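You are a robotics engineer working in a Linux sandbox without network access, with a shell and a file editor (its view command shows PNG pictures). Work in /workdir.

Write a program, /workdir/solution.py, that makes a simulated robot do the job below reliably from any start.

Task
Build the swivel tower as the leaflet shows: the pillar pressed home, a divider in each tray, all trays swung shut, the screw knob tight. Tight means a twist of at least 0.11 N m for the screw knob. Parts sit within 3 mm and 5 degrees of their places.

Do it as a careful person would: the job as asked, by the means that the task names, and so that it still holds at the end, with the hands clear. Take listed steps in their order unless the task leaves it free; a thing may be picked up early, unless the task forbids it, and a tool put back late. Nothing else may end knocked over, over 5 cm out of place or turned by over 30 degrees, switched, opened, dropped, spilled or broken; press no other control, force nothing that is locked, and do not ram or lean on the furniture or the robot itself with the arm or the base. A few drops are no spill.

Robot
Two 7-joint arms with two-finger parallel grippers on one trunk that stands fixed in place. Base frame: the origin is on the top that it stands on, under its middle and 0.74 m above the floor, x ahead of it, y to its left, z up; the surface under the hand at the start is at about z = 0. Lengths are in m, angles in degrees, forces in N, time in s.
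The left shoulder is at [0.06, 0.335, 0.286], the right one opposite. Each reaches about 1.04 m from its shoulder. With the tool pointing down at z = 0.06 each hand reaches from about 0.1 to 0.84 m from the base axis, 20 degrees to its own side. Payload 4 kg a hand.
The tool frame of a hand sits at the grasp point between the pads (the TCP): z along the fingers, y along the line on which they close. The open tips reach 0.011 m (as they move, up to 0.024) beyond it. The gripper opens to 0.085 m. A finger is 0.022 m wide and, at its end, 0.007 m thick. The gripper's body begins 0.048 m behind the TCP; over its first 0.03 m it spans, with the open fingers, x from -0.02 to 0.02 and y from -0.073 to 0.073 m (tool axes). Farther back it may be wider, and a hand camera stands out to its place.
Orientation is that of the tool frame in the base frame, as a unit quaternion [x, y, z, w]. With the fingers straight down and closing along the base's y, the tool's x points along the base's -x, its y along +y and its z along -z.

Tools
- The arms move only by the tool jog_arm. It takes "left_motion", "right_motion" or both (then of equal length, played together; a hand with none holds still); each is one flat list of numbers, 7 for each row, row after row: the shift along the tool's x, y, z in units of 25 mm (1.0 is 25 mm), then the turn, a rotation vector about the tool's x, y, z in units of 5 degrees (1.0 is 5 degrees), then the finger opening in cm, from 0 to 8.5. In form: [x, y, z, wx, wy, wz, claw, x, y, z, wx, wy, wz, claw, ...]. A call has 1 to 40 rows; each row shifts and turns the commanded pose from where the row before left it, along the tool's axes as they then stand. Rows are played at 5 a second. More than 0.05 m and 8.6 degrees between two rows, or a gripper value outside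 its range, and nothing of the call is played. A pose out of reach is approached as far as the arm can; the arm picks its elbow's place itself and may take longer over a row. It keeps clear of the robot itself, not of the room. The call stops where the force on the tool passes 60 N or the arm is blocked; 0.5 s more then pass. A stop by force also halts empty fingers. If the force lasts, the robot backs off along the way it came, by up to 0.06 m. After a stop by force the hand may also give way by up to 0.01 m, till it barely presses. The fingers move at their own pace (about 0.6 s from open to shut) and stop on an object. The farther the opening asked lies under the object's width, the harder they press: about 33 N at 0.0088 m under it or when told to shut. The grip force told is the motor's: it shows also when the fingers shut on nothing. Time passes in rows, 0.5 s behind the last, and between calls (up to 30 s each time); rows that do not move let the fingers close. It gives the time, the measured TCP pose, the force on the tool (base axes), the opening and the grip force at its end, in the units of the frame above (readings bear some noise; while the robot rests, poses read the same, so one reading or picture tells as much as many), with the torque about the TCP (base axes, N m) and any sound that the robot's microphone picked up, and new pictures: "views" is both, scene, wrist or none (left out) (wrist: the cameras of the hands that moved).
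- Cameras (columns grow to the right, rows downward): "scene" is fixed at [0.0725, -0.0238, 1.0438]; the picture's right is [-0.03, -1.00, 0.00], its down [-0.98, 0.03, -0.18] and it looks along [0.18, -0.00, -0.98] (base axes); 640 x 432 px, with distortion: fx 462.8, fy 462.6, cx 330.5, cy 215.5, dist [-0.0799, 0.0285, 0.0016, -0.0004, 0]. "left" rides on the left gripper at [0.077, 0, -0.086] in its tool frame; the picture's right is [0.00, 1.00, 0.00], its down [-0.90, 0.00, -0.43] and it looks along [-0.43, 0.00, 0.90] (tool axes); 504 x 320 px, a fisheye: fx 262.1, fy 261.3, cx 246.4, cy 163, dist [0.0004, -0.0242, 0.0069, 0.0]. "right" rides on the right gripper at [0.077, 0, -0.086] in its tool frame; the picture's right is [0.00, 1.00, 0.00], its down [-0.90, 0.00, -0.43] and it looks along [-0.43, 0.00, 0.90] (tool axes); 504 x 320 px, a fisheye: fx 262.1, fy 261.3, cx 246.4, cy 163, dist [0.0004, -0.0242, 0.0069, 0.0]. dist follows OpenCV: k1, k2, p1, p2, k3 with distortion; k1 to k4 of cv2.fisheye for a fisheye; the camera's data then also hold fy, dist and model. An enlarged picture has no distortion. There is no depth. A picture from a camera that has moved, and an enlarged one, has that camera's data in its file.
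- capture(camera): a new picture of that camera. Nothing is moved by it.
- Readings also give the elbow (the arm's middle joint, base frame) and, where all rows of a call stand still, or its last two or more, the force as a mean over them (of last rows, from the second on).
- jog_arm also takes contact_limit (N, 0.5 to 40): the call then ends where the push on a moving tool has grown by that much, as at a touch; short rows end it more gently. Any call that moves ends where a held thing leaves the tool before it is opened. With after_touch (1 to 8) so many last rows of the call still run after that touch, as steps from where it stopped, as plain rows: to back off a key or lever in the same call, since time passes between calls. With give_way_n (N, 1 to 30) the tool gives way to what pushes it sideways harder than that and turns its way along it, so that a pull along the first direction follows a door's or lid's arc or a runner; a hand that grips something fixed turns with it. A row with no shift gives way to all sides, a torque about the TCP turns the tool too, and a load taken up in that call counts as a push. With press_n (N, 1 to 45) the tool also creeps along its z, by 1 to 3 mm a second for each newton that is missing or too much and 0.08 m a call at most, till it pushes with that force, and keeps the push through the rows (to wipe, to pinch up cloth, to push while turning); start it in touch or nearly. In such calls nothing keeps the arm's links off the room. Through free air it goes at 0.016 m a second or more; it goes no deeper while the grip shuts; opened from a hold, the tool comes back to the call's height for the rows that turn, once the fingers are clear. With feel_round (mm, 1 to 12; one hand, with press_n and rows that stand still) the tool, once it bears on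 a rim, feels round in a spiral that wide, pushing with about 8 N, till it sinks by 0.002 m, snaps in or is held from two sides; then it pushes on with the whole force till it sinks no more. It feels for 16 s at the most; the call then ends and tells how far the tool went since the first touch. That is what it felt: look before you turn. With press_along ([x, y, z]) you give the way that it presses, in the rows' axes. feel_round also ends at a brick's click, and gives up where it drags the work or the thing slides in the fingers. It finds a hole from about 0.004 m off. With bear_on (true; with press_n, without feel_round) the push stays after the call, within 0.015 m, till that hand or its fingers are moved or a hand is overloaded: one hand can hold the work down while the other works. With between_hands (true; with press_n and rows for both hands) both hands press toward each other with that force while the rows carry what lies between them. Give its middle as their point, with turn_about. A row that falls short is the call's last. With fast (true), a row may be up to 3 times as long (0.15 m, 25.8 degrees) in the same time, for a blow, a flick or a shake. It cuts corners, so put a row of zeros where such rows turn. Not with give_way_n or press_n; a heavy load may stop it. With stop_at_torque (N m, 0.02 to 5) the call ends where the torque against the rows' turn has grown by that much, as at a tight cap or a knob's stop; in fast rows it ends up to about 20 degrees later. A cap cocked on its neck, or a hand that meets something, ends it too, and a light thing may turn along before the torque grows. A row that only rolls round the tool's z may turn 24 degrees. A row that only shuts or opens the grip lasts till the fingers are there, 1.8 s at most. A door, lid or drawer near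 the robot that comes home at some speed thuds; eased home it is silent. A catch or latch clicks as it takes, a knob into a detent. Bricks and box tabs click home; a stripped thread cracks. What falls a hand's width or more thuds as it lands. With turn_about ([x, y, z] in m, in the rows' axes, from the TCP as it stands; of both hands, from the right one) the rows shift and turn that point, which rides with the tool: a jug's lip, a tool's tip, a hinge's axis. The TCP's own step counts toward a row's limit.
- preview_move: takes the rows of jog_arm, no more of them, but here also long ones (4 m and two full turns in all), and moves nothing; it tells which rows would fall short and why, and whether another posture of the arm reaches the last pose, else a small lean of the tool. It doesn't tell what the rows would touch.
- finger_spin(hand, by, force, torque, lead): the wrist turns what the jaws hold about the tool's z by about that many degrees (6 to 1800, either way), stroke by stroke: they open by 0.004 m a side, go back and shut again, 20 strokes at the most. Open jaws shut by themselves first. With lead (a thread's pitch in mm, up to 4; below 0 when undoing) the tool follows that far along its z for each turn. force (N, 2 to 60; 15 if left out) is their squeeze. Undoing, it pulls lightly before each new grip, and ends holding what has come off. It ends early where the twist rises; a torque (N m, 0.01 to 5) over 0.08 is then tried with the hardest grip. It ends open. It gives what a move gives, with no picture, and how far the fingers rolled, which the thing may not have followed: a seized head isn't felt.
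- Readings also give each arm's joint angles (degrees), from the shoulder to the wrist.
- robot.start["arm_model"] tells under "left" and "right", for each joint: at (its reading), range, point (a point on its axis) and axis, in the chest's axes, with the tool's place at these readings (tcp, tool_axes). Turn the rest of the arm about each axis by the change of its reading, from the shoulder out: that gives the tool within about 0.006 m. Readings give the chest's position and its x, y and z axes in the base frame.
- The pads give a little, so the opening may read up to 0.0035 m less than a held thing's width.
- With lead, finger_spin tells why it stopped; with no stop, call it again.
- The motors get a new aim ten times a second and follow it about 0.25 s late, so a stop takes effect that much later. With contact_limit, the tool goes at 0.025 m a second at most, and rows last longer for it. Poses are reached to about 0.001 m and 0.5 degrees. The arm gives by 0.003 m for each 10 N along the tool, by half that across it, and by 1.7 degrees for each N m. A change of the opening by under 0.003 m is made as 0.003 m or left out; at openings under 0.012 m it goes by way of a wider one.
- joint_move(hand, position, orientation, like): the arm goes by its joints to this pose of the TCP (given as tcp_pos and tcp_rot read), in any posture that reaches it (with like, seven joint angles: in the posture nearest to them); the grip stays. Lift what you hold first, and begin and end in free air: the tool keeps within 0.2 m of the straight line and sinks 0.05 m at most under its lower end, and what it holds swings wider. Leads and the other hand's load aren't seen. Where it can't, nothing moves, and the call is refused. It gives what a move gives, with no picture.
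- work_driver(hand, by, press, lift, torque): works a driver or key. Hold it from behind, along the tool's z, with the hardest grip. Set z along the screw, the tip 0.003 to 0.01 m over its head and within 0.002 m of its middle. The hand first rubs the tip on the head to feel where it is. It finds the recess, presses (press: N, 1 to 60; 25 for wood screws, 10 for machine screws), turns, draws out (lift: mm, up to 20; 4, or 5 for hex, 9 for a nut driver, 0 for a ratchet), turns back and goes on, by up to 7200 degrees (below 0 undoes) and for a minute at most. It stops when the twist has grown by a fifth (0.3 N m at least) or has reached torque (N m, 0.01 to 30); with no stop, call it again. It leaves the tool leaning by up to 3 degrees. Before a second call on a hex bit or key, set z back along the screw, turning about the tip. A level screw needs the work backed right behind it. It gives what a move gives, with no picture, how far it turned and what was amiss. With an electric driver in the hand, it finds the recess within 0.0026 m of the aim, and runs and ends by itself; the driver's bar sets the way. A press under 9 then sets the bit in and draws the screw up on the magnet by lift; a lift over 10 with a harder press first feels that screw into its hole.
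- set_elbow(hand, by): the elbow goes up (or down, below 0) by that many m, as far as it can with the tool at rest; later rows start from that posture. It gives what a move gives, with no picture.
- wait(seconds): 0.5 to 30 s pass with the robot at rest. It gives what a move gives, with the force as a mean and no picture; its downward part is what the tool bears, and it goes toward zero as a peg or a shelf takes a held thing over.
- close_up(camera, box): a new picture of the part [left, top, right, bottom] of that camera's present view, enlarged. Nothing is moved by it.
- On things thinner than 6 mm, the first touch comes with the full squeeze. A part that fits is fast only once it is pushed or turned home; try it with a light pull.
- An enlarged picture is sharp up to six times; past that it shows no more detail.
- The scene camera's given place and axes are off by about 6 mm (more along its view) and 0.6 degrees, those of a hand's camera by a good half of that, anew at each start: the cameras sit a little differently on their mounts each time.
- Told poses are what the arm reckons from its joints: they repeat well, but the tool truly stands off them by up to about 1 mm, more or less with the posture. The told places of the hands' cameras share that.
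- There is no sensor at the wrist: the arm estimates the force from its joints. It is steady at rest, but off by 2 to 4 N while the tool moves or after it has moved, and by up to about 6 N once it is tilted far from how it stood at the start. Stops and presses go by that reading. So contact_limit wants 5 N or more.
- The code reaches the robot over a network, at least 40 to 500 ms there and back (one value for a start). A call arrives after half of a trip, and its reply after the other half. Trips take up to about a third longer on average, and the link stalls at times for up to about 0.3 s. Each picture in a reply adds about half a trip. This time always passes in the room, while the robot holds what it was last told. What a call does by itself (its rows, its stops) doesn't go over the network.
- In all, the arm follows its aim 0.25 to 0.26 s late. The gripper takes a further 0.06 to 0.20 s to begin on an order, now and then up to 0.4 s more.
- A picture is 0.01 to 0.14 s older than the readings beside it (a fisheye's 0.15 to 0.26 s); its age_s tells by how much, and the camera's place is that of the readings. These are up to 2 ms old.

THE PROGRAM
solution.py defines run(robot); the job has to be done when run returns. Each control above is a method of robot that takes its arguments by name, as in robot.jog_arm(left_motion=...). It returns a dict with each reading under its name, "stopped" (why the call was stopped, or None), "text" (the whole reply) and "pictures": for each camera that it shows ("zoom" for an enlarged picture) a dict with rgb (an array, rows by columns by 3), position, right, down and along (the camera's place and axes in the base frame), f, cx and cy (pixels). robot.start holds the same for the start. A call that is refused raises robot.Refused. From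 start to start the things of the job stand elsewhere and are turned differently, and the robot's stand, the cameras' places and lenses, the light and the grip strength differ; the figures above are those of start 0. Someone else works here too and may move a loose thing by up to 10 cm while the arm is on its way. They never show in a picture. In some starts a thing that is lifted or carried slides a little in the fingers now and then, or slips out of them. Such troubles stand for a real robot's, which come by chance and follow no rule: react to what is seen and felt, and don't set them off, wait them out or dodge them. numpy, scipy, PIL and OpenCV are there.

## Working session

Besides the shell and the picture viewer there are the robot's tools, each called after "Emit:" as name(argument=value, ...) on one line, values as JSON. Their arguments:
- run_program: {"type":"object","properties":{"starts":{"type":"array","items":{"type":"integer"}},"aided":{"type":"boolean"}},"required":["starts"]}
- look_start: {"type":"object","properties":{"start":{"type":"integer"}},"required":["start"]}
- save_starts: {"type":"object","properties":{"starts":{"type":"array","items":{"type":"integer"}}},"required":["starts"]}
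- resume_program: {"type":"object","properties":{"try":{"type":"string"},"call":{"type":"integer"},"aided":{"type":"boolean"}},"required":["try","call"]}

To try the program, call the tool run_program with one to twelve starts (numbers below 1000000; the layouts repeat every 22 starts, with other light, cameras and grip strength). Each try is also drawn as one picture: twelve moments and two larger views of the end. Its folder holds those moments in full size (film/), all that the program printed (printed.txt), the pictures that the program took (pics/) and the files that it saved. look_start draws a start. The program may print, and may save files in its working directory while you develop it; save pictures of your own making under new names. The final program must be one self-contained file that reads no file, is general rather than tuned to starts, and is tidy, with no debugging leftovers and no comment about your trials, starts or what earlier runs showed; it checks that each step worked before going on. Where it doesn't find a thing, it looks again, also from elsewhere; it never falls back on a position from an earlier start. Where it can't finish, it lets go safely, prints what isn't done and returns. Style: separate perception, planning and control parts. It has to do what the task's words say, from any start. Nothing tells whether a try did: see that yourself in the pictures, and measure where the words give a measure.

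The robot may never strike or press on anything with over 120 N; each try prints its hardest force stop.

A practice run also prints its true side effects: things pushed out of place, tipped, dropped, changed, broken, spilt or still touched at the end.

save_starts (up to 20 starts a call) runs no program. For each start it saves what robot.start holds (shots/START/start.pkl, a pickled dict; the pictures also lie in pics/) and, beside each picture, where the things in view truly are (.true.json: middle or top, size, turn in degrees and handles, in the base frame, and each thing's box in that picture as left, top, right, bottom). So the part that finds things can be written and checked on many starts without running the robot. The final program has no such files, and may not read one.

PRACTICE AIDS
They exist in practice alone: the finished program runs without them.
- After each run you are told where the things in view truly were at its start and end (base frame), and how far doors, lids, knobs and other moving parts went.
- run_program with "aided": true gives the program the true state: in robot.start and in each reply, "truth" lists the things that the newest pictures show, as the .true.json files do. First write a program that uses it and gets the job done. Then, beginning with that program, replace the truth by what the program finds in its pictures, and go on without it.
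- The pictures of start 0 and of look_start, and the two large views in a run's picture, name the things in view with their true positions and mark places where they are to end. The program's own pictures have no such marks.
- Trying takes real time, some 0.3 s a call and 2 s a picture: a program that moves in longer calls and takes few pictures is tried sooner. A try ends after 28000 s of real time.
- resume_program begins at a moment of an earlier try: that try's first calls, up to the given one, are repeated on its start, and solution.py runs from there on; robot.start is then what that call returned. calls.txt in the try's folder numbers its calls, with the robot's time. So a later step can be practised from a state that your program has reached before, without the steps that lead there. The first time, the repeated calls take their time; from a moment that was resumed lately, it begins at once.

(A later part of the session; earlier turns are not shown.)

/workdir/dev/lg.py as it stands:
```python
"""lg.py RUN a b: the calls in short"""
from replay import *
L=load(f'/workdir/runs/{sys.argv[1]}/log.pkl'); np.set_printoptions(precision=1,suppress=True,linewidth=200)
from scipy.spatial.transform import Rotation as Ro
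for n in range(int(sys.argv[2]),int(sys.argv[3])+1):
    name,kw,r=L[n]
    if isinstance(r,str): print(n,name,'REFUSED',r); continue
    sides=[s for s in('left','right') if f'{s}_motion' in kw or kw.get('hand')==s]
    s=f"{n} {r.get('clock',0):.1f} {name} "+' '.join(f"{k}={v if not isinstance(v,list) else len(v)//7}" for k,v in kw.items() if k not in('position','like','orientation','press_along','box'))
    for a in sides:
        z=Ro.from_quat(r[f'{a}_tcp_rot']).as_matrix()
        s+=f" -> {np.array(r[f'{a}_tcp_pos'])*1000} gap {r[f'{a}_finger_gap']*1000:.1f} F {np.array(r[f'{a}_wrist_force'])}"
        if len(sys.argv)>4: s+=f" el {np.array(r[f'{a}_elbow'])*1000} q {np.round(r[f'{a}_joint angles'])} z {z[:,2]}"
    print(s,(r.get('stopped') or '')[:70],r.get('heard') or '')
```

Emit:
run_program(starts=[89,80,98,99,100,101,102,103,104,105,106,107])

```text
start 89: the program ran to its end; ended at 648 s after 367 calls; force stops 0; side effects: none; picture: runs/036_start89/film.png
truly, at the start (base frame, m): tower foot middle [0.169, -0.089, 0.076], turned -13.0 degrees; blue round tray middle [0.208, -0.273, 0.012], turned -140.0 degrees; white divider middle [0.48, -0.233, 0.018], turned 0.0 degrees; green round tray middle [0.285, 0.225, 0.012], turned -158.0 degrees; white divider middle [0.48, -0.259, 0.018], turned 0.0 degrees; yellow round tray middle [0.35, -0.309, 0.012], turned -165.0 degrees; white divider middle [0.48, -0.285, 0.018], turned 0.0 degrees; orange round tray middle [0.17, 0.063, 0.012], turned -81.0 degrees; white divider middle [0.48, -0.311, 0.018], turned 0.0 degrees; red round tray middle [0.447, 0.108, 0.012], turned -108.0 degrees; white divider middle [0.48, -0.337, 0.018], turned 0.0 degrees; tower lid middle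 [0.463, -0.041, 0.012], turned -92.0 degrees; white pillar middle [0.475, -0.13, 0.068], turned -90.0 degrees; screw knob middle [0.371, -0.14, 0.011], turned 10.0 degrees; jute twine reel middle [0.395, 0.215, 0.022], turned -90.0 degrees; leaflet middle [0.636, -0.09, 0.133], turned -88.0 degrees
truly, at the end (base frame, m): tower foot middle [0.161, -0.081, 0.076], turned -27.0 degrees; blue round tray middle [0.165, -0.086, 0.027], turned -27.0 degrees; green round tray middle [0.165, -0.087, 0.051], turned -27.0 degrees; yellow round tray middle [0.165, -0.087, 0.075], turned -27.0 degrees; orange round tray middle [0.165, -0.087, 0.099], turned -27.0 degrees; red round tray middle [0.165, -0.087, 0.123], turned -27.0 degrees; tower lid middle [0.159, -0.078, 0.148], turned -28.0 degrees; white pillar middle [0.118, -0.07, 0.08], turned -57.0 degrees; screw knob middle [0.186, -0.046, 0.154], turned 12.0 degrees; sloping panel middle [0.355, -0.471, 0.043], turned -90.0 degrees; sloping panel middle [0.355, -0.437, 0.043], turned -90.0 degrees; sloping panel middle [0.355, -0.505, 0.043], turned -90.0 degrees; sloping panel middle [0.355, -0.539, 0.043], turned -90.0 degrees; yellow pot lid middle [0.49, -0.448, 0.013], turned -90.0 degrees; orange pot lid middle [0.49, -0.528, 0.013], turned -90.0 degrees; black thread reel middle [0.225, -0.39, 0.017], turned -90.0 degrees
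[2110 0 1] [2164 3 -10] The tower is built.

start 80: the program ran to its end; ended at 894 s after 448 calls; force stops 0; side effects: none; picture: runs/036_start80/film.png
truly, at the start (base frame, m): tower foot middle [0.198, -0.053, 0.076], turned 101.0 degrees; blue round tray middle [0.229, -0.276, 0.012], turned 172.0 degrees; white divider middle [0.48, -0.233, 0.018], turned 0.0 degrees; green round tray middle [0.116, 0.155, 0.012], turned 19.0 degrees; white divider middle [0.48, -0.259, 0.018], turned 0.0 degrees; yellow round tray middle [0.375, -0.271, 0.012], turned -160.0 degrees; white divider middle [0.48, -0.285, 0.018], turned 0.0 degrees; orange round tray middle [0.268, 0.113, 0.012], turned -74.0 degrees; white divider middle [0.48, -0.311, 0.018], turned 0.0 degrees; red round tray middle [0.44, 0.113, 0.012], turned -77.0 degrees; white divider middle [0.48, -0.337, 0.018], turned 0.0 degrees; tower lid middle [0.423, -0.037, 0.012], turned 157.0 degrees; white pillar middle [0.475, -0.13, 0.068], turned -90.0 degrees; screw knob middle [0.29, -0.39, 0.011], turned -71.0 degrees; jute twine reel middle [0.395, 0.215, 0.022], turned -90.0 degrees; leaflet middle [0.639, -0.09, 0.133], turned -90.0 degrees
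truly, at the end (base frame, m): tower foot middle [0.198, -0.057, 0.076], turned 97.0 degrees; blue round tray middle [0.2, -0.051, 0.027], turned 97.0 degrees; green round tray middle [0.2, -0.05, 0.051], turned 97.0 degrees; yellow round tray middle [0.2, -0.051, 0.075], turned 97.0 degrees; orange round tray middle [0.2, -0.051, 0.099], turned 97.0 degrees; red round tray middle [0.2, -0.051, 0.123], turned 97.0 degrees; tower lid middle [0.196, -0.06, 0.148], turned 97.0 degrees; white pillar middle [0.212, -0.099, 0.08], turned -112.0 degrees; screw knob middle [0.155, -0.056, 0.154], turned 25.0 degrees; red pot lid middle [0.22, -0.5, 0.013], turned -90.0 degrees; black thread reel middle [0.225, -0.39, 0.017], turned -90.0 degrees; jute twine reel middle [0.395, 0.215, 0.022], turned -90.0 degrees; grooved base middle [0.3, -0.7, 0.008], turned -90.0 degrees
divider of the red tray: the right arm fell short: stopped in row 10 (right hand): the held thing left the tool; the commanded pose is now the measured one
[2166 0 -0] [2221 1 -1] [2234 1 -1] [2247 1 -2] The tower is built.

start 98: the program ran to its end; ended at 817 s after 396 calls; force stops 0; side effects: none; picture: runs/036_start98/film.png
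truly, at the start (base frame, m): tower foot middle [0.236, -0.008, 0.076], turned -77.0 degrees; blue round tray middle [0.067, -0.183, 0.012], turned -48.0 degrees; white divider middle [0.43, -0.183, 0.018], turned 0.0 degrees; green round tray middle [0.183, 0.285, 0.012], turned -100.0 degrees; white divider middle [0.43, -0.209, 0.018], turned 0.0 degrees; yellow round tray middle [0.258, -0.155, 0.012], turned 76.0 degrees; white divider middle [0.43, -0.235, 0.018], turned 0.0 degrees; orange round tray middle [0.216, 0.151, 0.012], turned -90.0 degrees; white divider middle [0.43, -0.261, 0.018], turned 0.0 degrees; red round tray middle [0.365, 0.182, 0.012], turned -83.0 degrees; white divider middle [0.43, -0.287, 0.018], turned 0.0 degrees; tower lid middle [0.404, 0.046, 0.012], turned -76.0 degrees; white pillar middle [0.425, -0.08, 0.068], turned -90.0 degrees; screw knob middle [0.179, -0.262, 0.011], turned 13.0 degrees; leaflet middle [0.585, -0.055, 0.133], turned -89.0 degrees; jute twine reel middle [0.345, 0.265, 0.022], turned -90.0 degrees
truly, at the end (base frame, m): tower foot middle [0.239, -0.003, 0.076], turned -82.0 degrees; blue round tray middle [0.237, -0.011, 0.027], turned -81.0 degrees; green round tray middle [0.237, -0.009, 0.051], turned -82.0 degrees; yellow round tray middle [0.237, -0.009, 0.075], turned -82.0 degrees; orange round tray middle [0.237, -0.009, 0.099], turned -82.0 degrees; red round tray middle [0.237, -0.009, 0.123], turned -82.0 degrees; tower lid middle [0.24, 0.0, 0.148], turned -82.0 degrees; white pillar middle [0.224, 0.038, 0.08], turned -112.0 degrees; screw knob middle [0.282, -0.003, 0.154], turned 52.0 degrees; leaflet middle [0.585, -0.055, 0.133], turned -89.0 degrees; jute twine reel middle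 [0.345, 0.265, 0.022], turned -90.0 degrees; black thread reel middle [0.175, -0.34, 0.017], turned -90.0 degrees; sloping panel middle [0.305, -0.387, 0.043], turned -90.0 degrees
[2168 0 0] [2237 1 0] [2250 1 -1] [2264 1 -3] The tower is built.

start 99: the program ran to its end; ended at 692 s after 400 calls; force stops 0; side effects: none; picture: runs/036_start99/film.png
truly, at the start (base frame, m): tower foot middle [0.225, 0.252, 0.076], turned 166.0 degrees; blue round tray middle [0.164, 0.055, 0.012], turned 141.0 degrees; white divider middle [0.48, 0.067, 0.018], turned 0.0 degrees; green round tray middle [0.248, 0.524, 0.012], turned -90.0 degrees; white divider middle [0.48, 0.041, 0.018], turned 0.0 degrees; yellow round tray middle [0.337, 0.047, 0.012], turned -158.0 degrees; white divider middle [0.48, 0.015, 0.018], turned 0.0 degrees; orange round tray middle [0.21, 0.412, 0.012], turned -82.0 degrees; white divider middle [0.48, -0.011, 0.018], turned 0.0 degrees; red round tray middle [0.391, 0.423, 0.012], turned 70.0 degrees; white divider middle [0.48, -0.037, 0.018], turned 0.0 degrees; tower lid middle [0.4, 0.275, 0.012], turned -78.0 degrees; white pillar middle [0.475, 0.17, 0.068], turned -90.0 degrees; screw knob middle [0.36, 0.157, 0.011], turned 95.0 degrees; sloping panel middle [0.355, -0.137, 0.043], turned -90.0 degrees; sloping panel middle [0.355, -0.171, 0.043], turned -90.0 degrees
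truly, at the end (base frame, m): tower foot middle [0.226, 0.247, 0.076], turned 162.0 degrees; blue round tray middle [0.221, 0.251, 0.027], turned 162.0 degrees; green round tray middle [0.221, 0.251, 0.051], turned 162.0 degrees; yellow round tray middle [0.221, 0.251, 0.075], turned 162.0 degrees; orange round tray middle [0.221, 0.251, 0.099], turned 162.0 degrees; red round tray middle [0.222, 0.252, 0.123], turned 162.0 degrees; white divider middle [0.225, 0.258, 0.124], turned 162.0 degrees; tower lid middle [0.228, 0.244, 0.148], turned 162.0 degrees; white pillar middle [0.27, 0.242, 0.08], turned -78.0 degrees; screw knob middle [0.208, 0.208, 0.154], turned 92.0 degrees; black thread reel middle [0.225, -0.09, 0.017], turned -90.0 degrees; jute twine reel middle [0.395, 0.515, 0.022], turned -90.0 degrees; sloping panel middle [0.355, -0.137, 0.043], turned -90.0 degrees; big cardboard bundle middle [0.465, 0.77, 0.018], turned -90.0 degrees
orange tray: it stuck on the rod
orange tray: its place is out of reach with this grip
[2179 3 -11] The tower is built.

start 100: the program ran to its end; ended at 708 s after 379 calls; force stops 0; side effects: none; picture: runs/036_start100/film.png
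truly, at the start (base frame, m): tower foot middle [0.229, -0.074, 0.076], turned 15.0 degrees; blue round tray middle [0.055, -0.162, 0.012], turned 12.0 degrees; white divider middle [0.48, -0.233, 0.018], turned 0.0 degrees; green round tray middle [0.279, 0.23, 0.012], turned 180.0 degrees; white divider middle [0.48, -0.259, 0.018], turned 0.0 degrees; yellow round tray middle [0.352, -0.293, 0.012], turned -167.0 degrees; white divider middle [0.48, -0.285, 0.018], turned 0.0 degrees; orange round tray middle [0.196, 0.106, 0.012], turned -102.0 degrees; white divider middle [0.48, -0.311, 0.018], turned 0.0 degrees; red round tray middle [0.356, 0.097, 0.012], turned -96.0 degrees; white divider middle [0.48, -0.337, 0.018], turned 0.0 degrees; tower lid middle [0.462, -0.038, 0.012], turned 19.0 degrees; white pillar middle [0.475, -0.13, 0.068], turned -90.0 degrees; screw knob middle [0.399, -0.17, 0.011], turned -168.0 degrees; jute twine reel middle [0.395, 0.215, 0.022], turned -90.0 degrees; sloping panel middle [0.355, -0.437, 0.043], turned -90.0 degrees
truly, at the end (base frame, m): tower foot middle [0.227, -0.073, 0.076], turned 15.0 degrees; blue round tray middle [0.234, -0.074, 0.027], turned 14.0 degrees; green round tray middle [0.234, -0.073, 0.051], turned 14.0 degrees; yellow round tray middle [0.234, -0.074, 0.075], turned 14.0 degrees; orange round tray middle [0.234, -0.074, 0.099], turned 14.0 degrees; red round tray middle [0.234, -0.074, 0.123], turned 14.0 degrees; tower lid middle [0.223, -0.071, 0.148], turned 14.0 degrees; white pillar middle [0.188, -0.093, 0.08], turned -121.0 degrees; screw knob middle [0.222, -0.03, 0.154], turned -168.0 degrees; sloping panel middle [0.355, -0.471, 0.043], turned -90.0 degrees; sloping panel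 middle [0.355, -0.437, 0.043], turned -90.0 degrees; sloping panel middle [0.355, -0.505, 0.043], turned -90.0 degrees; sloping panel middle [0.355, -0.539, 0.043], turned -90.0 degrees; yellow pot lid middle [0.49, -0.448, 0.013], turned -90.0 degrees; orange pot lid middle [0.49, -0.528, 0.013], turned -90.0 degrees; black thread reel middle [0.225, -0.39, 0.017], turned -90.0 degrees
[2180 0 0] [2221 1 -2] [2235 1 -0] [2248 1 -1] The tower is built.

start 101: the program ran to its end; ended at 917 s after 421 calls; force stops 0; side effects: none; picture: runs/036_start101/film.png
truly, at the start (base frame, m): tower foot middle [0.215, 0.53, 0.076], turned 106.0 degrees; blue round tray middle [0.181, 0.379, 0.012], turned 88.0 degrees; white divider middle [0.48, 0.367, 0.018], turned 0.0 degrees; green round tray middle [0.106, 0.798, 0.012], turned 86.0 degrees; white divider middle [0.48, 0.341, 0.018], turned 0.0 degrees; yellow round tray middle [0.301, 0.333, 0.012], turned 178.0 degrees; white divider middle [0.48, 0.315, 0.018], turned 0.0 degrees; orange round tray middle [0.266, 0.715, 0.012], turned -104.0 degrees; white divider middle [0.48, 0.289, 0.018], turned 0.0 degrees; red round tray middle [0.435, 0.709, 0.012], turned -109.0 degrees; white divider middle [0.48, 0.263, 0.018], turned 0.0 degrees; tower lid middle [0.382, 0.56, 0.012], turned -87.0 degrees; white pillar middle [0.475, 0.47, 0.068], turned -90.0 degrees; screw knob middle [0.424, 0.45, 0.011], turned -162.0 degrees; sloping panel middle [0.355, 0.061, 0.043], turned -90.0 degrees; sloping panel middle [0.355, 0.095, 0.043], turned -90.0 degrees
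truly, at the end (base frame, m): tower foot middle [0.218, 0.528, 0.076], turned 101.0 degrees; blue round tray middle [0.22, 0.535, 0.027], turned 100.0 degrees; green round tray middle [0.22, 0.535, 0.051], turned 100.0 degrees; yellow round tray middle [0.22, 0.535, 0.075], turned 100.0 degrees; orange round tray middle [0.22, 0.534, 0.099], turned 101.0 degrees; red round tray middle [0.22, 0.534, 0.123], turned 100.0 degrees; tower lid middle [0.217, 0.525, 0.148], turned 101.0 degrees; white pillar middle [0.235, 0.487, 0.08], turned -85.0 degrees; screw knob middle [0.175, 0.526, 0.154], turned 74.0 degrees; medium slotted panel middle [0.47, -0.1, 0.03], turned -90.0 degrees; tall slotted panel middle [0.504, -0.1, 0.037], turned -90.0 degrees; low slotted panel middle [0.436, -0.1, 0.023], turned -90.0 degrees; leaflet middle [0.639, -0.1, 0.133], turned -90.0 degrees; grooved base middle [0.3, -0.1, 0.008], turned -90.0 degrees; sloping panel middle [0.355, 0.061, 0.043], turned -90.0 degrees; black thread reel middle [0.225, 0.21, 0.017], turned -90.0 degrees
divider of the green tray: the left arm fell short: stopped in row 7 (left hand): the held thing left the tool; the commanded pose is now the measured one
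divider of the red tray: the left arm fell short: stopped in row 1 (left hand): the held thing left the tool; the commanded pose is now the measured one
[2166 3 -6] The tower is built.

start 102: the program ran to its end; ended at 654 s after 400 calls; force stops 0; side effects: none; picture: runs/036_start102/film.png
truly, at the start (base frame, m): tower foot middle [0.198, -0.053, 0.076], turned 101.0 degrees; blue round tray middle [0.229, -0.276, 0.012], turned 172.0 degrees; white divider middle [0.48, -0.233, 0.018], turned 0.0 degrees; green round tray middle [0.116, 0.155, 0.012], turned 19.0 degrees; white divider middle [0.48, -0.259, 0.018], turned 0.0 degrees; yellow round tray middle [0.375, -0.271, 0.012], turned -160.0 degrees; white divider middle [0.48, -0.285, 0.018], turned 0.0 degrees; orange round tray middle [0.268, 0.113, 0.012], turned -74.0 degrees; white divider middle [0.48, -0.311, 0.018], turned 0.0 degrees; red round tray middle [0.44, 0.113, 0.012], turned -77.0 degrees; white divider middle [0.48, -0.337, 0.018], turned 0.0 degrees; tower lid middle [0.423, -0.037, 0.012], turned 157.0 degrees; white pillar middle [0.475, -0.13, 0.068], turned -90.0 degrees; screw knob middle [0.29, -0.39, 0.011], turned -71.0 degrees; jute twine reel middle [0.395, 0.215, 0.022], turned -90.0 degrees; sloping panel middle [0.355, -0.437, 0.043], turned -90.0 degrees
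truly, at the end (base frame, m): tower foot middle [0.2, -0.061, 0.076], turned 91.0 degrees; blue round tray middle [0.203, -0.055, 0.027], turned 90.0 degrees; green round tray middle [0.203, -0.055, 0.051], turned 90.0 degrees; yellow round tray middle [0.203, -0.055, 0.075], turned 90.0 degrees; orange round tray middle [0.202, -0.055, 0.099], turned 91.0 degrees; red round tray middle [0.203, -0.055, 0.123], turned 91.0 degrees; tower lid middle [0.197, -0.064, 0.148], turned 90.0 degrees; white pillar middle [0.209, -0.104, 0.08], turned -120.0 degrees; screw knob middle [0.157, -0.055, 0.154], turned 19.0 degrees; black thread reel middle [0.225, -0.39, 0.017], turned -90.0 degrees; jute twine reel middle [0.395, 0.215, 0.022], turned -90.0 degrees
[2166 0 -0] [2250 1 -3] [2278 1 -2] [2291 3 -4] The tower is built.

start 103: the program ran to its end; ended at 740 s after 363 calls; force stops 0; side effects: none; picture: runs/036_start103/film.png
truly, at the start (base frame, m): tower foot middle [0.253, 0.245, 0.076], turned -92.0 degrees; blue round tray middle [0.132, 0.076, 0.012], turned 171.0 degrees; white divider middle [0.48, 0.067, 0.018], turned 0.0 degrees; green round tray middle [0.215, 0.539, 0.012], turned 83.0 degrees; white divider middle [0.48, 0.041, 0.018], turned 0.0 degrees; yellow round tray middle [0.335, 0.062, 0.012], turned -7.0 degrees; white divider middle [0.48, 0.015, 0.018], turned 0.0 degrees; orange round tray middle [0.197, 0.4, 0.012], turned -12.0 degrees; white divider middle [0.48, -0.011, 0.018], turned 0.0 degrees; red round tray middle [0.414, 0.395, 0.012], turned -82.0 degrees; white divider middle [0.48, -0.037, 0.018], turned 0.0 degrees; tower lid middle [0.388, 0.276, 0.012], turned -90.0 degrees; white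 pillar middle [0.475, 0.17, 0.068], turned -90.0 degrees; screw knob middle [0.147, 0.188, 0.011], turned 57.0 degrees; sloping panel middle [0.355, -0.137, 0.043], turned -90.0 degrees; jute twine reel middle [0.395, 0.515, 0.022], turned -90.0 degrees
truly, at the end (base frame, m): tower foot middle [0.255, 0.251, 0.076], turned -97.0 degrees; blue round tray middle [0.252, 0.245, 0.027], turned -98.0 degrees; green round tray middle [0.252, 0.245, 0.051], turned -98.0 degrees; yellow round tray middle [0.251, 0.245, 0.075], turned -98.0 degrees; orange round tray middle [0.251, 0.245, 0.099], turned -98.0 degrees; white divider middle [0.245, 0.247, 0.1], turned 82.0 degrees; red round tray middle [0.251, 0.245, 0.123], turned -98.0 degrees; tower lid middle [0.257, 0.254, 0.148], turned -98.0 degrees; white pillar middle [0.252, 0.295, 0.08], turned -68.0 degrees; screw knob middle [0.297, 0.239, 0.154], turned -142.0 degrees; jute twine reel middle [0.395, 0.515, 0.022], turned -90.0 degrees; leaflet middle [0.638, 0.207, 0.133], turned -88.0 degrees; black thread reel middle [0.225, -0.09, 0.017], turned -90.0 degrees; blue matchbox middle [-0.15, 0.65, 0.009], turned 97.0 degrees; sloping panel middle [0.355, -0.137, 0.043], turned -90.0 degrees
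[2180 0 -0] [2207 3 -4] The tower is built.

start 104: the program ran to its end; ended at 763 s after 427 calls; force stops 0; side effects: none; picture: runs/036_start104/film.png
truly, at the start (base frame, m): tower foot middle [0.239, -0.185, 0.076], turned -35.0 degrees; blue round tray middle [0.22, -0.362, 0.012], turned 91.0 degrees; white divider middle [0.48, -0.333, 0.018], turned 0.0 degrees; green round tray middle [0.217, 0.12, 0.012], turned -94.0 degrees; white divider middle [0.48, -0.359, 0.018], turned 0.0 degrees; yellow round tray middle [0.349, -0.364, 0.012], turned -165.0 degrees; white divider middle [0.48, -0.385, 0.018], turned 0.0 degrees; orange round tray middle [0.184, 0.003, 0.012], turned -83.0 degrees; white divider middle [0.48, -0.411, 0.018], turned 0.0 degrees; red round tray middle [0.417, 0.01, 0.012], turned 103.0 degrees; white divider middle [0.48, -0.437, 0.018], turned 0.0 degrees; tower lid middle [0.412, -0.129, 0.012], turned -100.0 degrees; white pillar middle [0.475, -0.23, 0.068], turned -90.0 degrees; screw knob middle [0.336, -0.469, 0.011], turned -103.0 degrees; leaflet middle [0.644, -0.202, 0.133], turned -90.0 degrees; jute twine reel middle [0.395, 0.115, 0.022], turned -90.0 degrees
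truly, at the end (base frame, m): tower foot middle [0.238, -0.182, 0.076], turned -40.0 degrees; blue round tray middle [0.241, -0.187, 0.027], turned -41.0 degrees; green round tray middle [0.241, -0.187, 0.051], turned -41.0 degrees; yellow round tray middle [0.241, -0.187, 0.075], turned -41.0 degrees; orange round tray middle [0.241, -0.187, 0.099], turned -41.0 degrees; red round tray middle [0.241, -0.187, 0.123], turned -41.0 degrees; white divider middle [0.236, -0.192, 0.124], turned -41.0 degrees; tower lid middle [0.237, -0.178, 0.148], turned -40.0 degrees; white pillar middle [0.199, -0.161, 0.08], turned -56.0 degrees; screw knob middle [0.27, -0.153, 0.154], turned 112.0 degrees; jute twine reel middle [0.395, 0.115, 0.022], turned -90.0 degrees; big cardboard bundle middle [0.465, 0.37, 0.018], turned -90.0 degrees; leaflet middle [0.644, -0.202, 0.133], turned -90.0 degrees; black thread reel middle [0.225, -0.49, 0.017], turned -90.0 degrees
divider of the blue tray: the right arm fell short: stopped in row 15 (right hand): the held thing left the tool; the commanded pose is now the measured one
divider of the yellow tray: the right arm fell short: stopped in row 11 (right hand): the held thing left the tool; the commanded pose is now the measured one
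[2166 0 0] [2221 1 -1] [2233 1 0] [2246 1 -1] The tower is built.

start 105: the program ran to its end; ended at 615 s after 373 calls; force stops 0; side effects: none; picture: runs/036_start105/film.png
truly, at the start (base frame, m): tower foot middle [0.299, 0.261, 0.076], turned -90.0 degrees; blue round tray middle [0.243, -0.004, 0.012], turned -88.0 degrees; white divider middle [0.48, 0.067, 0.018], turned 0.0 degrees; green round tray middle [0.283, 0.525, 0.012], turned -78.0 degrees; white divider middle [0.48, 0.041, 0.018], turned 0.0 degrees; yellow round tray middle [0.198, 0.117, 0.012], turned -169.0 degrees; white divider middle [0.48, 0.015, 0.018], turned 0.0 degrees; orange round tray middle [0.268, 0.411, 0.012], turned -89.0 degrees; white divider middle [0.48, -0.011, 0.018], turned 0.0 degrees; red round tray middle [0.444, 0.397, 0.012], turned -88.0 degrees; white divider middle [0.48, -0.037, 0.018], turned 0.0 degrees; tower lid middle [0.439, 0.28, 0.012], turned -86.0 degrees; white pillar middle [0.475, 0.17, 0.068], turned -90.0 degrees; screw knob middle [0.341, 0.163, 0.011], turned -6.0 degrees; sloping panel middle [0.355, -0.137, 0.043], turned -90.0 degrees; sloping panel middle [0.355, -0.171, 0.043], turned -90.0 degrees
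truly, at the end (base frame, m): tower foot middle [0.305, 0.265, 0.076], turned -91.0 degrees; blue round tray middle [0.302, 0.259, 0.027], turned -91.0 degrees; green round tray middle [0.302, 0.259, 0.051], turned -91.0 degrees; yellow round tray middle [0.303, 0.259, 0.075], turned -91.0 degrees; orange round tray middle [0.303, 0.259, 0.099], turned -91.0 degrees; red round tray middle [0.302, 0.259, 0.123], turned -91.0 degrees; white divider middle [0.296, 0.26, 0.124], turned 89.0 degrees; tower lid middle [0.307, 0.267, 0.148], turned -91.0 degrees; white pillar middle [0.296, 0.308, 0.08], turned -76.0 degrees; screw knob middle [0.348, 0.258, 0.154], turned -28.0 degrees; jute twine reel middle [0.395, 0.515, 0.022], turned -90.0 degrees; leaflet middle [0.639, 0.21, 0.133], turned -90.0 degrees; big cardboard bundle middle [0.465, 0.77, 0.018], turned -90.0 degrees; black thread reel middle [0.225, -0.09, 0.017], turned -90.0 degrees
[2166 0 0] [2236 1 -1] [2250 1 -0] [2264 1 0] The tower is built.

start 106: the program ran to its end; ended at 972 s after 471 calls; force stops 0; side effects: none; picture: runs/036_start106/film.png
truly, at the start (base frame, m): tower foot middle [0.224, -0.081, 0.076], turned -101.0 degrees; blue round tray middle [0.177, -0.239, 0.012], turned -101.0 degrees; white divider middle [0.48, -0.183, 0.018], turned 0.0 degrees; green round tray middle [0.202, 0.257, 0.012], turned 175.0 degrees; white divider middle [0.48, -0.209, 0.018], turned 0.0 degrees; yellow round tray middle [0.375, -0.221, 0.012], turned -160.0 degrees; white divider middle [0.48, -0.235, 0.018], turned 0.0 degrees; orange round tray middle [0.187, 0.119, 0.012], turned 173.0 degrees; white divider middle [0.48, -0.261, 0.018], turned 0.0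 degrees; red round tray middle [0.336, 0.16, 0.012], turned 102.0 degrees; white divider middle [0.48, -0.287, 0.018], turned 0.0 degrees; tower lid middle [0.472, 0.051, 0.012], turned -3.0 degrees; white pillar middle [0.475, -0.08, 0.068], turned -90.0 degrees; screw knob middle [0.388, -0.328, 0.011], turned -80.0 degrees; jute twine reel middle [0.395, 0.265, 0.022], turned -90.0 degrees; leaflet middle [0.64, -0.028, 0.133], turned -91.0 degrees
truly, at the end (base frame, m): tower foot middle [0.229, -0.072, 0.076], turned -116.0 degrees; blue round tray middle [0.224, -0.076, 0.027], turned -117.0 degrees; green round tray middle [0.224, -0.076, 0.051], turned -117.0 degrees; yellow round tray middle [0.224, -0.076, 0.075], turned -117.0 degrees; orange round tray middle [0.224, -0.076, 0.099], turned -117.0 degrees; red round tray middle [0.224, -0.076, 0.123], turned -116.0 degrees; white divider middle [0.219, -0.072, 0.124], turned 63.0 degrees; tower lid middle [0.232, -0.071, 0.148], turned -116.0 degrees; white pillar middle [0.24, -0.029, 0.08], turned -72.0 degrees; screw knob middle [0.265, -0.096, 0.154], turned 120.0 degrees; jute twine reel middle [0.395, 0.265, 0.022], turned -90.0 degrees; black thread reel middle [0.225, -0.34, 0.017], turned -90.0 degrees; leaflet middle [0.64, -0.028, 0.133], turned -91.0 degrees; sloping panel middle [0.355, -0.387, 0.043], turned -90.0 degrees; sloping panel middle [0.355, -0.421, 0.043], turned -90.0 degrees; sloping panel middle [0.355, -0.455, 0.043], turned -90.0 degrees
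blue tray: the left arm fell short: stopped in row 4 (left hand): the held thing left the tool; the commanded pose is now the measured one
divider of the blue tray: it met something above its place
[2180 0 -0] [2250 3 -13] The tower is built.

start 107: the program ran to its end; ended at 616 s after 383 calls; force stops 0; side effects: none; picture: runs/036_start107/film.png
truly, at the start (base frame, m): tower foot middle [0.296, 0.211, 0.076], turned -177.0 degrees; blue round tray middle [0.143, 0.047, 0.012], turned 134.0 degrees; white divider middle [0.48, 0.067, 0.018], turned 0.0 degrees; green round tray middle [0.282, 0.53, 0.012], turned -86.0 degrees; white divider middle [0.48, 0.041, 0.018], turned 0.0 degrees; yellow round tray middle [0.319, 0.041, 0.012], turned -104.0 degrees; white divider middle [0.48, 0.015, 0.018], turned 0.0 degrees; orange round tray middle [0.213, 0.361, 0.012], turned -89.0 degrees; white divider middle [0.48, -0.011, 0.018], turned 0.0 degrees; red round tray middle [0.47, 0.414, 0.012], turned 169.0 degrees; white divider middle [0.48, -0.037, 0.018], turned 0.0 degrees; tower lid middle [0.436, 0.257, 0.012], turned -91.0 degrees; white pillar middle [0.475, 0.17, 0.068], turned -90.0 degrees; screw knob middle [0.599, -0.067, 0.011], turned 85.0 degrees; jute twine reel middle [0.395, 0.515, 0.022], turned -90.0 degrees; sloping panel middle [0.355, -0.137, 0.043], turned -90.0 degrees
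truly, at the end (base frame, m): tower foot middle [0.299, 0.207, 0.076], turned 179.0 degrees; blue round tray middle [0.293, 0.209, 0.027], turned 180.0 degrees; green round tray middle [0.293, 0.209, 0.051], turned 180.0 degrees; yellow round tray middle [0.293, 0.209, 0.075], turned 180.0 degrees; orange round tray middle [0.293, 0.209, 0.099], turned 180.0 degrees; white divider middle [0.294, 0.216, 0.1], turned 0.0 degrees; red round tray middle [0.293, 0.209, 0.123], turned 180.0 degrees; white divider middle [0.294, 0.216, 0.124], turned 0.0 degrees; tower lid middle [0.302, 0.204, 0.148], turned 179.0 degrees; white pillar middle [0.342, 0.215, 0.08], turned -91.0 degrees; screw knob middle [0.292, 0.164, 0.154], turned -80.0 degrees; jute twine reel middle [0.395, 0.515, 0.022], turned -90.0 degrees; black thread reel middle [0.225, -0.09, 0.017], turned -90.0 degrees; big cardboard bundle middle [0.465, 0.77, 0.018], turned -90.0 degrees; sloping panel middle [0.355, -0.137, 0.043], turned -90.0 degrees; leaflet middle [0.639, 0.21, 0.133], turned -90.0 degrees
[2180 0 0] [2250 1 -3] [2264 1 0] [2279 1 0] The tower is built.
```

```bash
cd /workdir; ls runs/036_start99 runs/036_start99/film | head -40; cd dev; cat tr.py | head -40; python3 tr.py 036_start99 2>&1 | cut -c1-200 | grep -n -i "orange\|trouble\|stuck" | head -20
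```

```text
runs/036_start99:
calls.txt
film
film.png
log.pkl
pics
printed.txt
solution.py

runs/036_start99/film:
00_0s.png
01_39s.png
02_65s.png
03_98s.png
04_129s.png
05_165s.png
06_208s.png
07_262s.png
08_324s.png
09_447s.png
10_570s.png
11_692s.png
"""tr.py RUN [upto]: replays a run and traces the job's main steps"""
from replay import *; import replay as R
run=sys.argv[1]; upto=int(sys.argv[2]) if len(sys.argv)>2 else None; frm=int(sys.argv[3]) if len(sys.argv)>3 else 0
mod=R.module; st={}
def module(path):
    m=mod(path)
    def P(p): return f"({p[0,3]*1000:.0f},{p[1,3]*1000:.0f},{p[2,3]*1000:.0f}) y{m.yaw_of(p):.0f} t{m.tilt_of(p):.0f}"
    def wrap(cls,name,show):
        f=getattr(cls,name)
        def g(s,*a,**k):
            if cls is m.Job: st['job']=s
            r=f(s,*a,**k); n=st['job'].robot.n
            if n>=frm: print(f'[{n}] {name}',show(s,r,*a))
            return r
        setattr(cls,name,g)
    wrap(m.Job,'survey',lambda s,r:[P(s.scene.foot),*[f'{k[-12:]} {P(b.pose)}' for k,b in {**s.scene.fixed,**s.scene.loose}.items()]])
    wrap(m.Job,'plan',lambda s,r,step:f"{step.name} {r[0].side} direct {r[1]} cost {r[0].cost:.1f} lean {r[0].grip.lean:.0f}")
    wrap(m.Job,'look_again',lambda s,r,arm,step:f"{r} {step.name in s.scene.loose and P(s.scene.loose[step.name].pose)}")
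    wrap(m.Job,'note',lambda s,r,step,b:f"{step.name} {P(b.pose)} built {step.name in s.scene.built}")
    wrap(m.Job,'set_down',lambda s,r,step,p:P(s.scene.loose[step.name].pose))
    wrap(m.Job,'hand_over',lambda s,r,step,w:w.side)
    wrap(m.Scene,'strays',lambda s,r,name,shape,views,*a:f"{P(a[-3])} {a[-2]} {[P(b.pose) for b in r]}")
    return m
R.module=module
m,job,robot,ev=replay(run,upto,hooks=())
26:[168] plan orange tray left direct True cost 2.9 lean 24
28:[184] orange tray: it stuck on the rod
30:[192] orange tray: its place is out of reach with this grip
31:[196] plan orange tray right direct True cost 0.4 lean 0
33:[217] note orange tray (219,260,87) y168 t0 built True
34:[217] plan divider of the orange tray right direct True cost 1.4 lean 6
36:[237] note divider of the orange tray (222,259,90) y166 t0 built True
```

View /workdir/runs/036_start99/film.png

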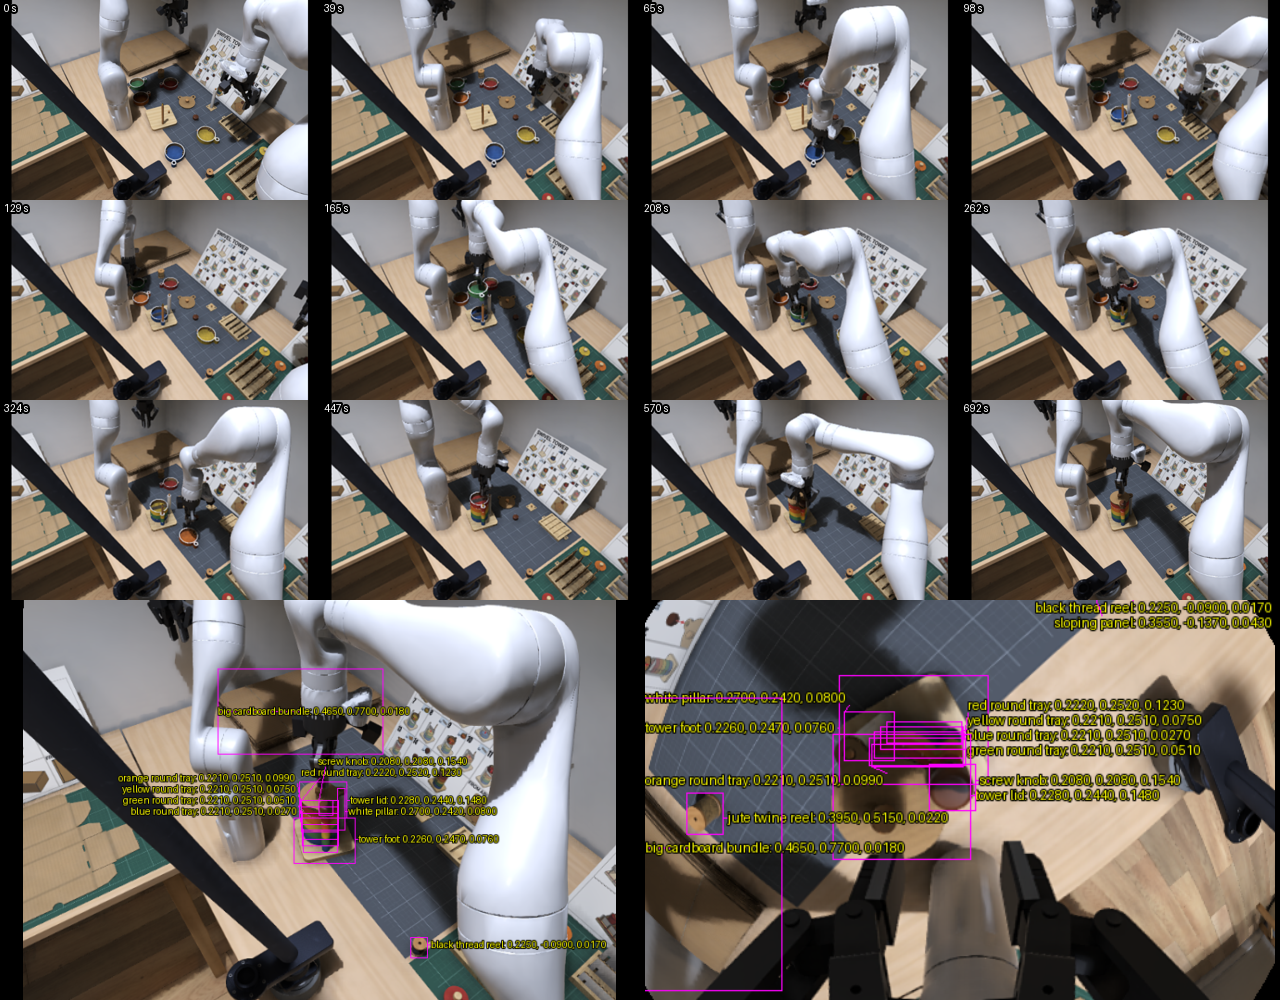

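```bash
cd /workdir/dev; python3 lg.py 036_start99 176 194 | cut -c1-260; echo; python3 tr.py 036_start106 2>&1 | cut -c1-170 | sed -n 1,30p
```

```text
176 282.2 jog_arm left_motion=3 -> [240.4 397.5  79.7] gap 4.9 F [ 0.   0.2 -0.7]  
177 285.8 jog_arm left_motion=15 -> [190.4 232.4 211. ] gap 4.9 F [-1.7  1.1 -3. ]  
178 0.0 capture camera=left  
179 287.4 jog_arm left_motion=4 -> [192.8 232.1 194.3] gap 4.9 F [-1.1  1.2 -0.6]  
180 0.0 close_up camera=left  
181 289.0 jog_arm left_motion=3 -> [192.5 231.4 189.1] gap 4.9 F [-0.5  0.2 -1.1]  
182 291.6 jog_arm left_motion=10 contact_limit=7 -> [192.7 231.  160.2] gap 4.9 F [-1.   0.2 -1.4]  
183 0.0 close_up camera=left  
184 294.1 jog_arm left_motion=8 contact_limit=7 -> [192.  230.9 132.6] gap 4.9 F [-1.9  2.  -1.5] stopped in row 8 (left hand): the force on the tool changed by as much 
185 295.1 jog_arm left_motion=2 -> [192.  230.9 132.7] gap 4.9 F [-1.9  2.  -1.8]  
186 296.8 jog_arm left_motion=6 contact_limit=7 -> [192.4 231.4 163.5] gap 4.9 F [-0.9  0.3 -2.4]  
187 298.2 jog_arm left_motion=4 -> [192.5 231.1 209.9] gap 4.9 F [-2.3  0.1 -2.9]  
188 0.0 close_up camera=left  
189 307.4 jog_arm left_motion=8 -> [245.7  56.3  63.6] gap 4.9 F [-0.5  1.8 -1.8]  
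190 309.6 jog_arm left_motion=8 contact_limit=7 -> [246.   56.5  33.2] gap 4.9 F [-1.2  0.9 -0.9]  
191 311.0 jog_arm left_motion=1 -> [245.9  56.5  32.2] gap 14.0 F [-0.9  0.9 -1.1]  
192 312.4 jog_arm left_motion=4 -> [245.6  56.1  62.8] gap 14.0 F [-2.2  0.7 -2.2]  
193 313.4 jog_arm left_motion=2 -> [245.6  56.1  62.6] gap 14.0 F [-2.2  0.7 -2.2]  
194 314.1 jog_arm left_motion=1 -> [245.6  56.   62.7] gap 14.0 F [-2.2  0.7 -2.2]  

[9] survey ['(214,-85,-0) y-101 t0', 'stand (475,-80,0) y1 t0', 'rack (480,-235,0) y-0 t0', 'pillar (475,-80,4) y1 t0', 'he blue tray (481,-183,8) y-0 t0', 'e green tray 
[9] plan pillar right direct True cost 0.0 lean 0
[12] look_again True (475,-81,4) y1 t0
[28] note pillar (224,-37,15) y33 t0 built True
[28] plan blue tray left direct True cost 3.5 lean 0
[31] look_again True (171,-238,0) y-101 t0
[35] blue tray: the left arm fell short: stopped in row 4 (left hand): the held thing left the tool; the commanded pose is now the measured one
[45] strays (171,-237,0) y0 t0 0.12 ['(169,-237,0) y-102 t0']
[51] strays (174,-238,12) y-102 t0 0.08 ['(169,-238,0) y-102 t0']
[51] note blue tray (169,-238,0) y-102 t0 built False
[51] plan blue tray left direct True cost 3.6 lean 0
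[54] look_again True (169,-237,0) y-102 t0
[72] note blue tray (214,-86,15) y-102 t1 built True
[72] plan divider of the blue tray left direct True cost 2.4 lean 17
[77] look_again True (480,-183,8) y-0 t0
[91] divider of the blue tray: it met something above its place
[106] note divider of the blue tray (214,-84,18) y77 t0 built True
[106] plan green tray right direct True cost 2.3 lean 0
[110] look_again True (204,263,0) y175 t0
[128] note green tray (214,-86,40) y-102 t0 built True
[128] plan divider of the green tray left direct True cost 1.9 lean 17
[131] look_again True (480,-209,8) y-0 t0
[148] note divider of the green tray (215,-85,42) y76 t0 built True
[148] plan yellow tray left direct True cost 0.1 lean 0
[150] look_again True (373,-215,1) y-160 t0
[168] note yellow tray (214,-85,63) y-103 t1 built True
[168] plan divider of the yellow tray left direct True cost 1.8 lean 12
[170] look_again True (480,-235,8) y-0 t0
[187] note divider of the yellow tray (215,-84,66) y76 t0 built True
[187] plan orange tray right direct True cost 0.3 lean 0
```

```bash
cd /workdir; cat src/50_control.py
```

```text
# ======================================================================================
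# Control
# ======================================================================================

class Arm:
    """One arm with its gripper and its camera."""
    WIDE, TOUCH, HARDEST_TWIST = 85 * MM, 7, 0.4

    def __init__(self, robot, side):
        self.robot, self.side = robot, side
        start = robot.start
        chest = shift(*start["chest position"])
        chest[:3, :3] = np.array(start["chest axes"]).T
        self.chain, self.heard = Chain(start["arm_model"][side], chest), ""
        self.read(start)
        self.aim, self.claw = self.pose, self.WIDE
        self.lens, self.mount = start["pictures"][side], Mount()
        self.eye = inv(self.pose) @ told_pose(self.lens)

    def read(self, reply):
        side = self.side
        self.pose = shift(*reply[f"{side}_tcp_pos"])
        self.pose[:3, :3] = Rotation.from_quat(reply[f"{side}_tcp_rot"]).as_matrix()
        self.joints, self.gap = np.radians(reply[f"{side}_joint angles"]), reply[f"{side}_finger_gap"]
        self.elbow, self.squeeze = np.array(reply[f"{side}_elbow"]), reply[f"{side}_grasp_force"]
        self.heard += str(reply.get("heard", ""))
        return reply

    def balls(self):
        return self.chain.balls([self.pose], self.elbow[None])

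    def rows(self, poses):
        """The flat list of rows that leads from the present aim through some poses."""
        steps = np.array([step_between(a, b) for a, b in zip([self.aim, *poses], poses)])
        return np.c_[steps[:, :3] / 0.025, np.degrees(steps[:, 3:]) / 5,
                     np.full(len(poses), self.claw * 100)].ravel().tolist()

    def note(self, reply, aim):
        """Takes in the reply to rows that led to `aim`; tells why they fell short, if they did."""
        self.read(reply)
        short = reply["stopped"] or ("out of reach" if "out of reach" in reply["text"] else None)
        self.aim = self.pose if short else aim
        return short

    def play(self, poses, **options):
        """Plays rows through some poses; gives the last reply and why they fell short, if so."""
        for first in range(0, len(poses), 40):
            part = poses[first:first + 40]
            reply = self.robot.jog_arm(**{f"{self.side}_motion": self.rows(part)}, **options)
            short = self.note(reply, part[-1])
            if short:
                break
        return reply, short

    def trim(self):
        """In free air the tool rests within a step of its aim, which keeps the aim known."""
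        off = np.clip(self.aim[:3, 3] - self.pose[:3, 3], -0.65 * MM, 0.65 * MM)
        twist = np.clip(rotation_vector(self.aim @ inv(self.pose)), -0.005, 0.005)
        self.aim = turn(twist) @ self.pose
        self.aim[:3, 3] = self.pose[:3, 3] + off

    def follow(self, poses):
        """Goes through free air and comes to rest."""
        short = self.play([*poses, poses[-1]])[1]
        if short:
            raise Trouble(f"the {self.side} arm fell short: {short}")
        self.trim()

    def take(self, route):
        for way, joints in route.legs:
            if joints is None:
                self.follow(way)
            else:
                self.swing(way, joints)

    def swing(self, pose, joints):
        """Goes to a pose by the joints."""
        try:
            reply = self.robot.joint_move(
                hand=self.side, position=pose[:3, 3].tolist(), like=np.degrees(joints).tolist(),
                orientation=Rotation.from_matrix(pose[:3, :3]).as_quat().tolist())
        except self.robot.Refused:
            self.chain.refused.append(joints)
            raise
        short = self.note(reply, pose)
        if short:
            raise Trouble(f"the {self.side} arm fell short: {short}")
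        self.trim()
        self.move(pose)

    def move(self, pose, step=0.048):
        self.follow(glide(self.aim, pose, step))

    def rise(self, height, step=0.02):
        self.move(shift(z=height) @ self.aim, step)

    def feel(self, poses):
        """Goes through poses as far as the way is free; tells whether it touched something."""
        short = self.play(poses, contact_limit=self.TOUCH)[1]
        if short and "force" not in short:
            raise Trouble(f"the {self.side} arm fell short: {short}")
        return bool(short)

    def reach(self, pose, step=5 * MM):
        return self.feel(glide(self.aim, pose, step, 2))

    def press(self, force, seconds, **options):
        """Pushes straight down with a force."""
        along = (-self.pose[2, :3]).tolist()
        self.play([self.aim] * round(5 * seconds), press_n=force, press_along=along, **options)
        self.aim = self.pose

    def set_jaws(self, opening):
        self.claw = opening
        self.play([self.aim])

    def holds(self, grip):
        return self.claw == 0 and abs(self.gap - grip.width) < max(0.15 * grip.width, 2.2 * MM)

    def twist(self, axis, angle, force):
        """Presses down and turns clockwise round an upright axis; tells if the torque stopped it."""
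        angles = np.linspace(0, angle, int(np.ceil(angle / 8)) + 1)
        poses = [axis @ turn_z(-angle) @ inv(axis) @ self.aim for angle in (0, *angles)]
        short = self.play(poses, press_n=force, stop_at_torque=self.HARDEST_TWIST)[1]
        self.aim = self.pose
        if short and "torque" not in short:
            raise Trouble(f"the {self.side} arm fell short: {short}")
        return bool(short)

    def roll_to(self, roll):
        """Rolls the tool on the spot, the way that the last joint allows."""
        angle = roll - self.chain.roll(self.aim)
        shares = np.linspace(0, 1, int(abs(angle) / 20) + 2)[1:]
        self.follow([self.aim @ turn_z(share * angle) for share in shares])

    def camera(self, pose):
        """The hand's camera as it would stand with the tool at a pose."""
        return Camera(self.lens, pose @ self.eye, self.mount, hand_at(pose, self.gap))

    def view(self, picture):
        return View(picture, self.mount, hand_at(self.pose, self.gap))

    def glance(self):
        return self.view(self.robot.capture(camera=self.side)["pictures"][self.side])

    def close_up(self, points, margin=12):
        """An enlarged view of some points."""
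        camera = self.camera(self.pose)
        pixels = np.clip(camera.project(points)[0], 0, camera.size)
        middle = (pixels.min(0) + pixels.max(0)) / 2
        half = np.maximum(np.ptp(pixels, axis=0) / 2 + margin, 42)
        corners = np.clip([middle - half, middle + half], 0, camera.size).astype(int)
        reply = self.robot.close_up(camera=self.side, box=corners.ravel().tolist())
        return self.view(reply["pictures"]["zoom"])


def follow_together(robot, paths):
    """Plays a path for each of both arms at the same time and brings them to rest."""
    count = max(len(poses) for poses in paths.values()) + 1
    paths = {arm: poses + poses[-1:] * (count - len(poses)) for arm, poses in paths.items()}
    for first in range(0, count, 40):
        parts = {arm: poses[first:first + 40] for arm, poses in paths.items()}
        reply = robot.jog_arm(**{f"{arm.side}_motion": arm.rows(part) for arm, part in parts.items()})
        if any([arm.note(reply, part[-1]) for arm, part in parts.items()]):
            return
    for arm in paths:
        arm.trim()
```

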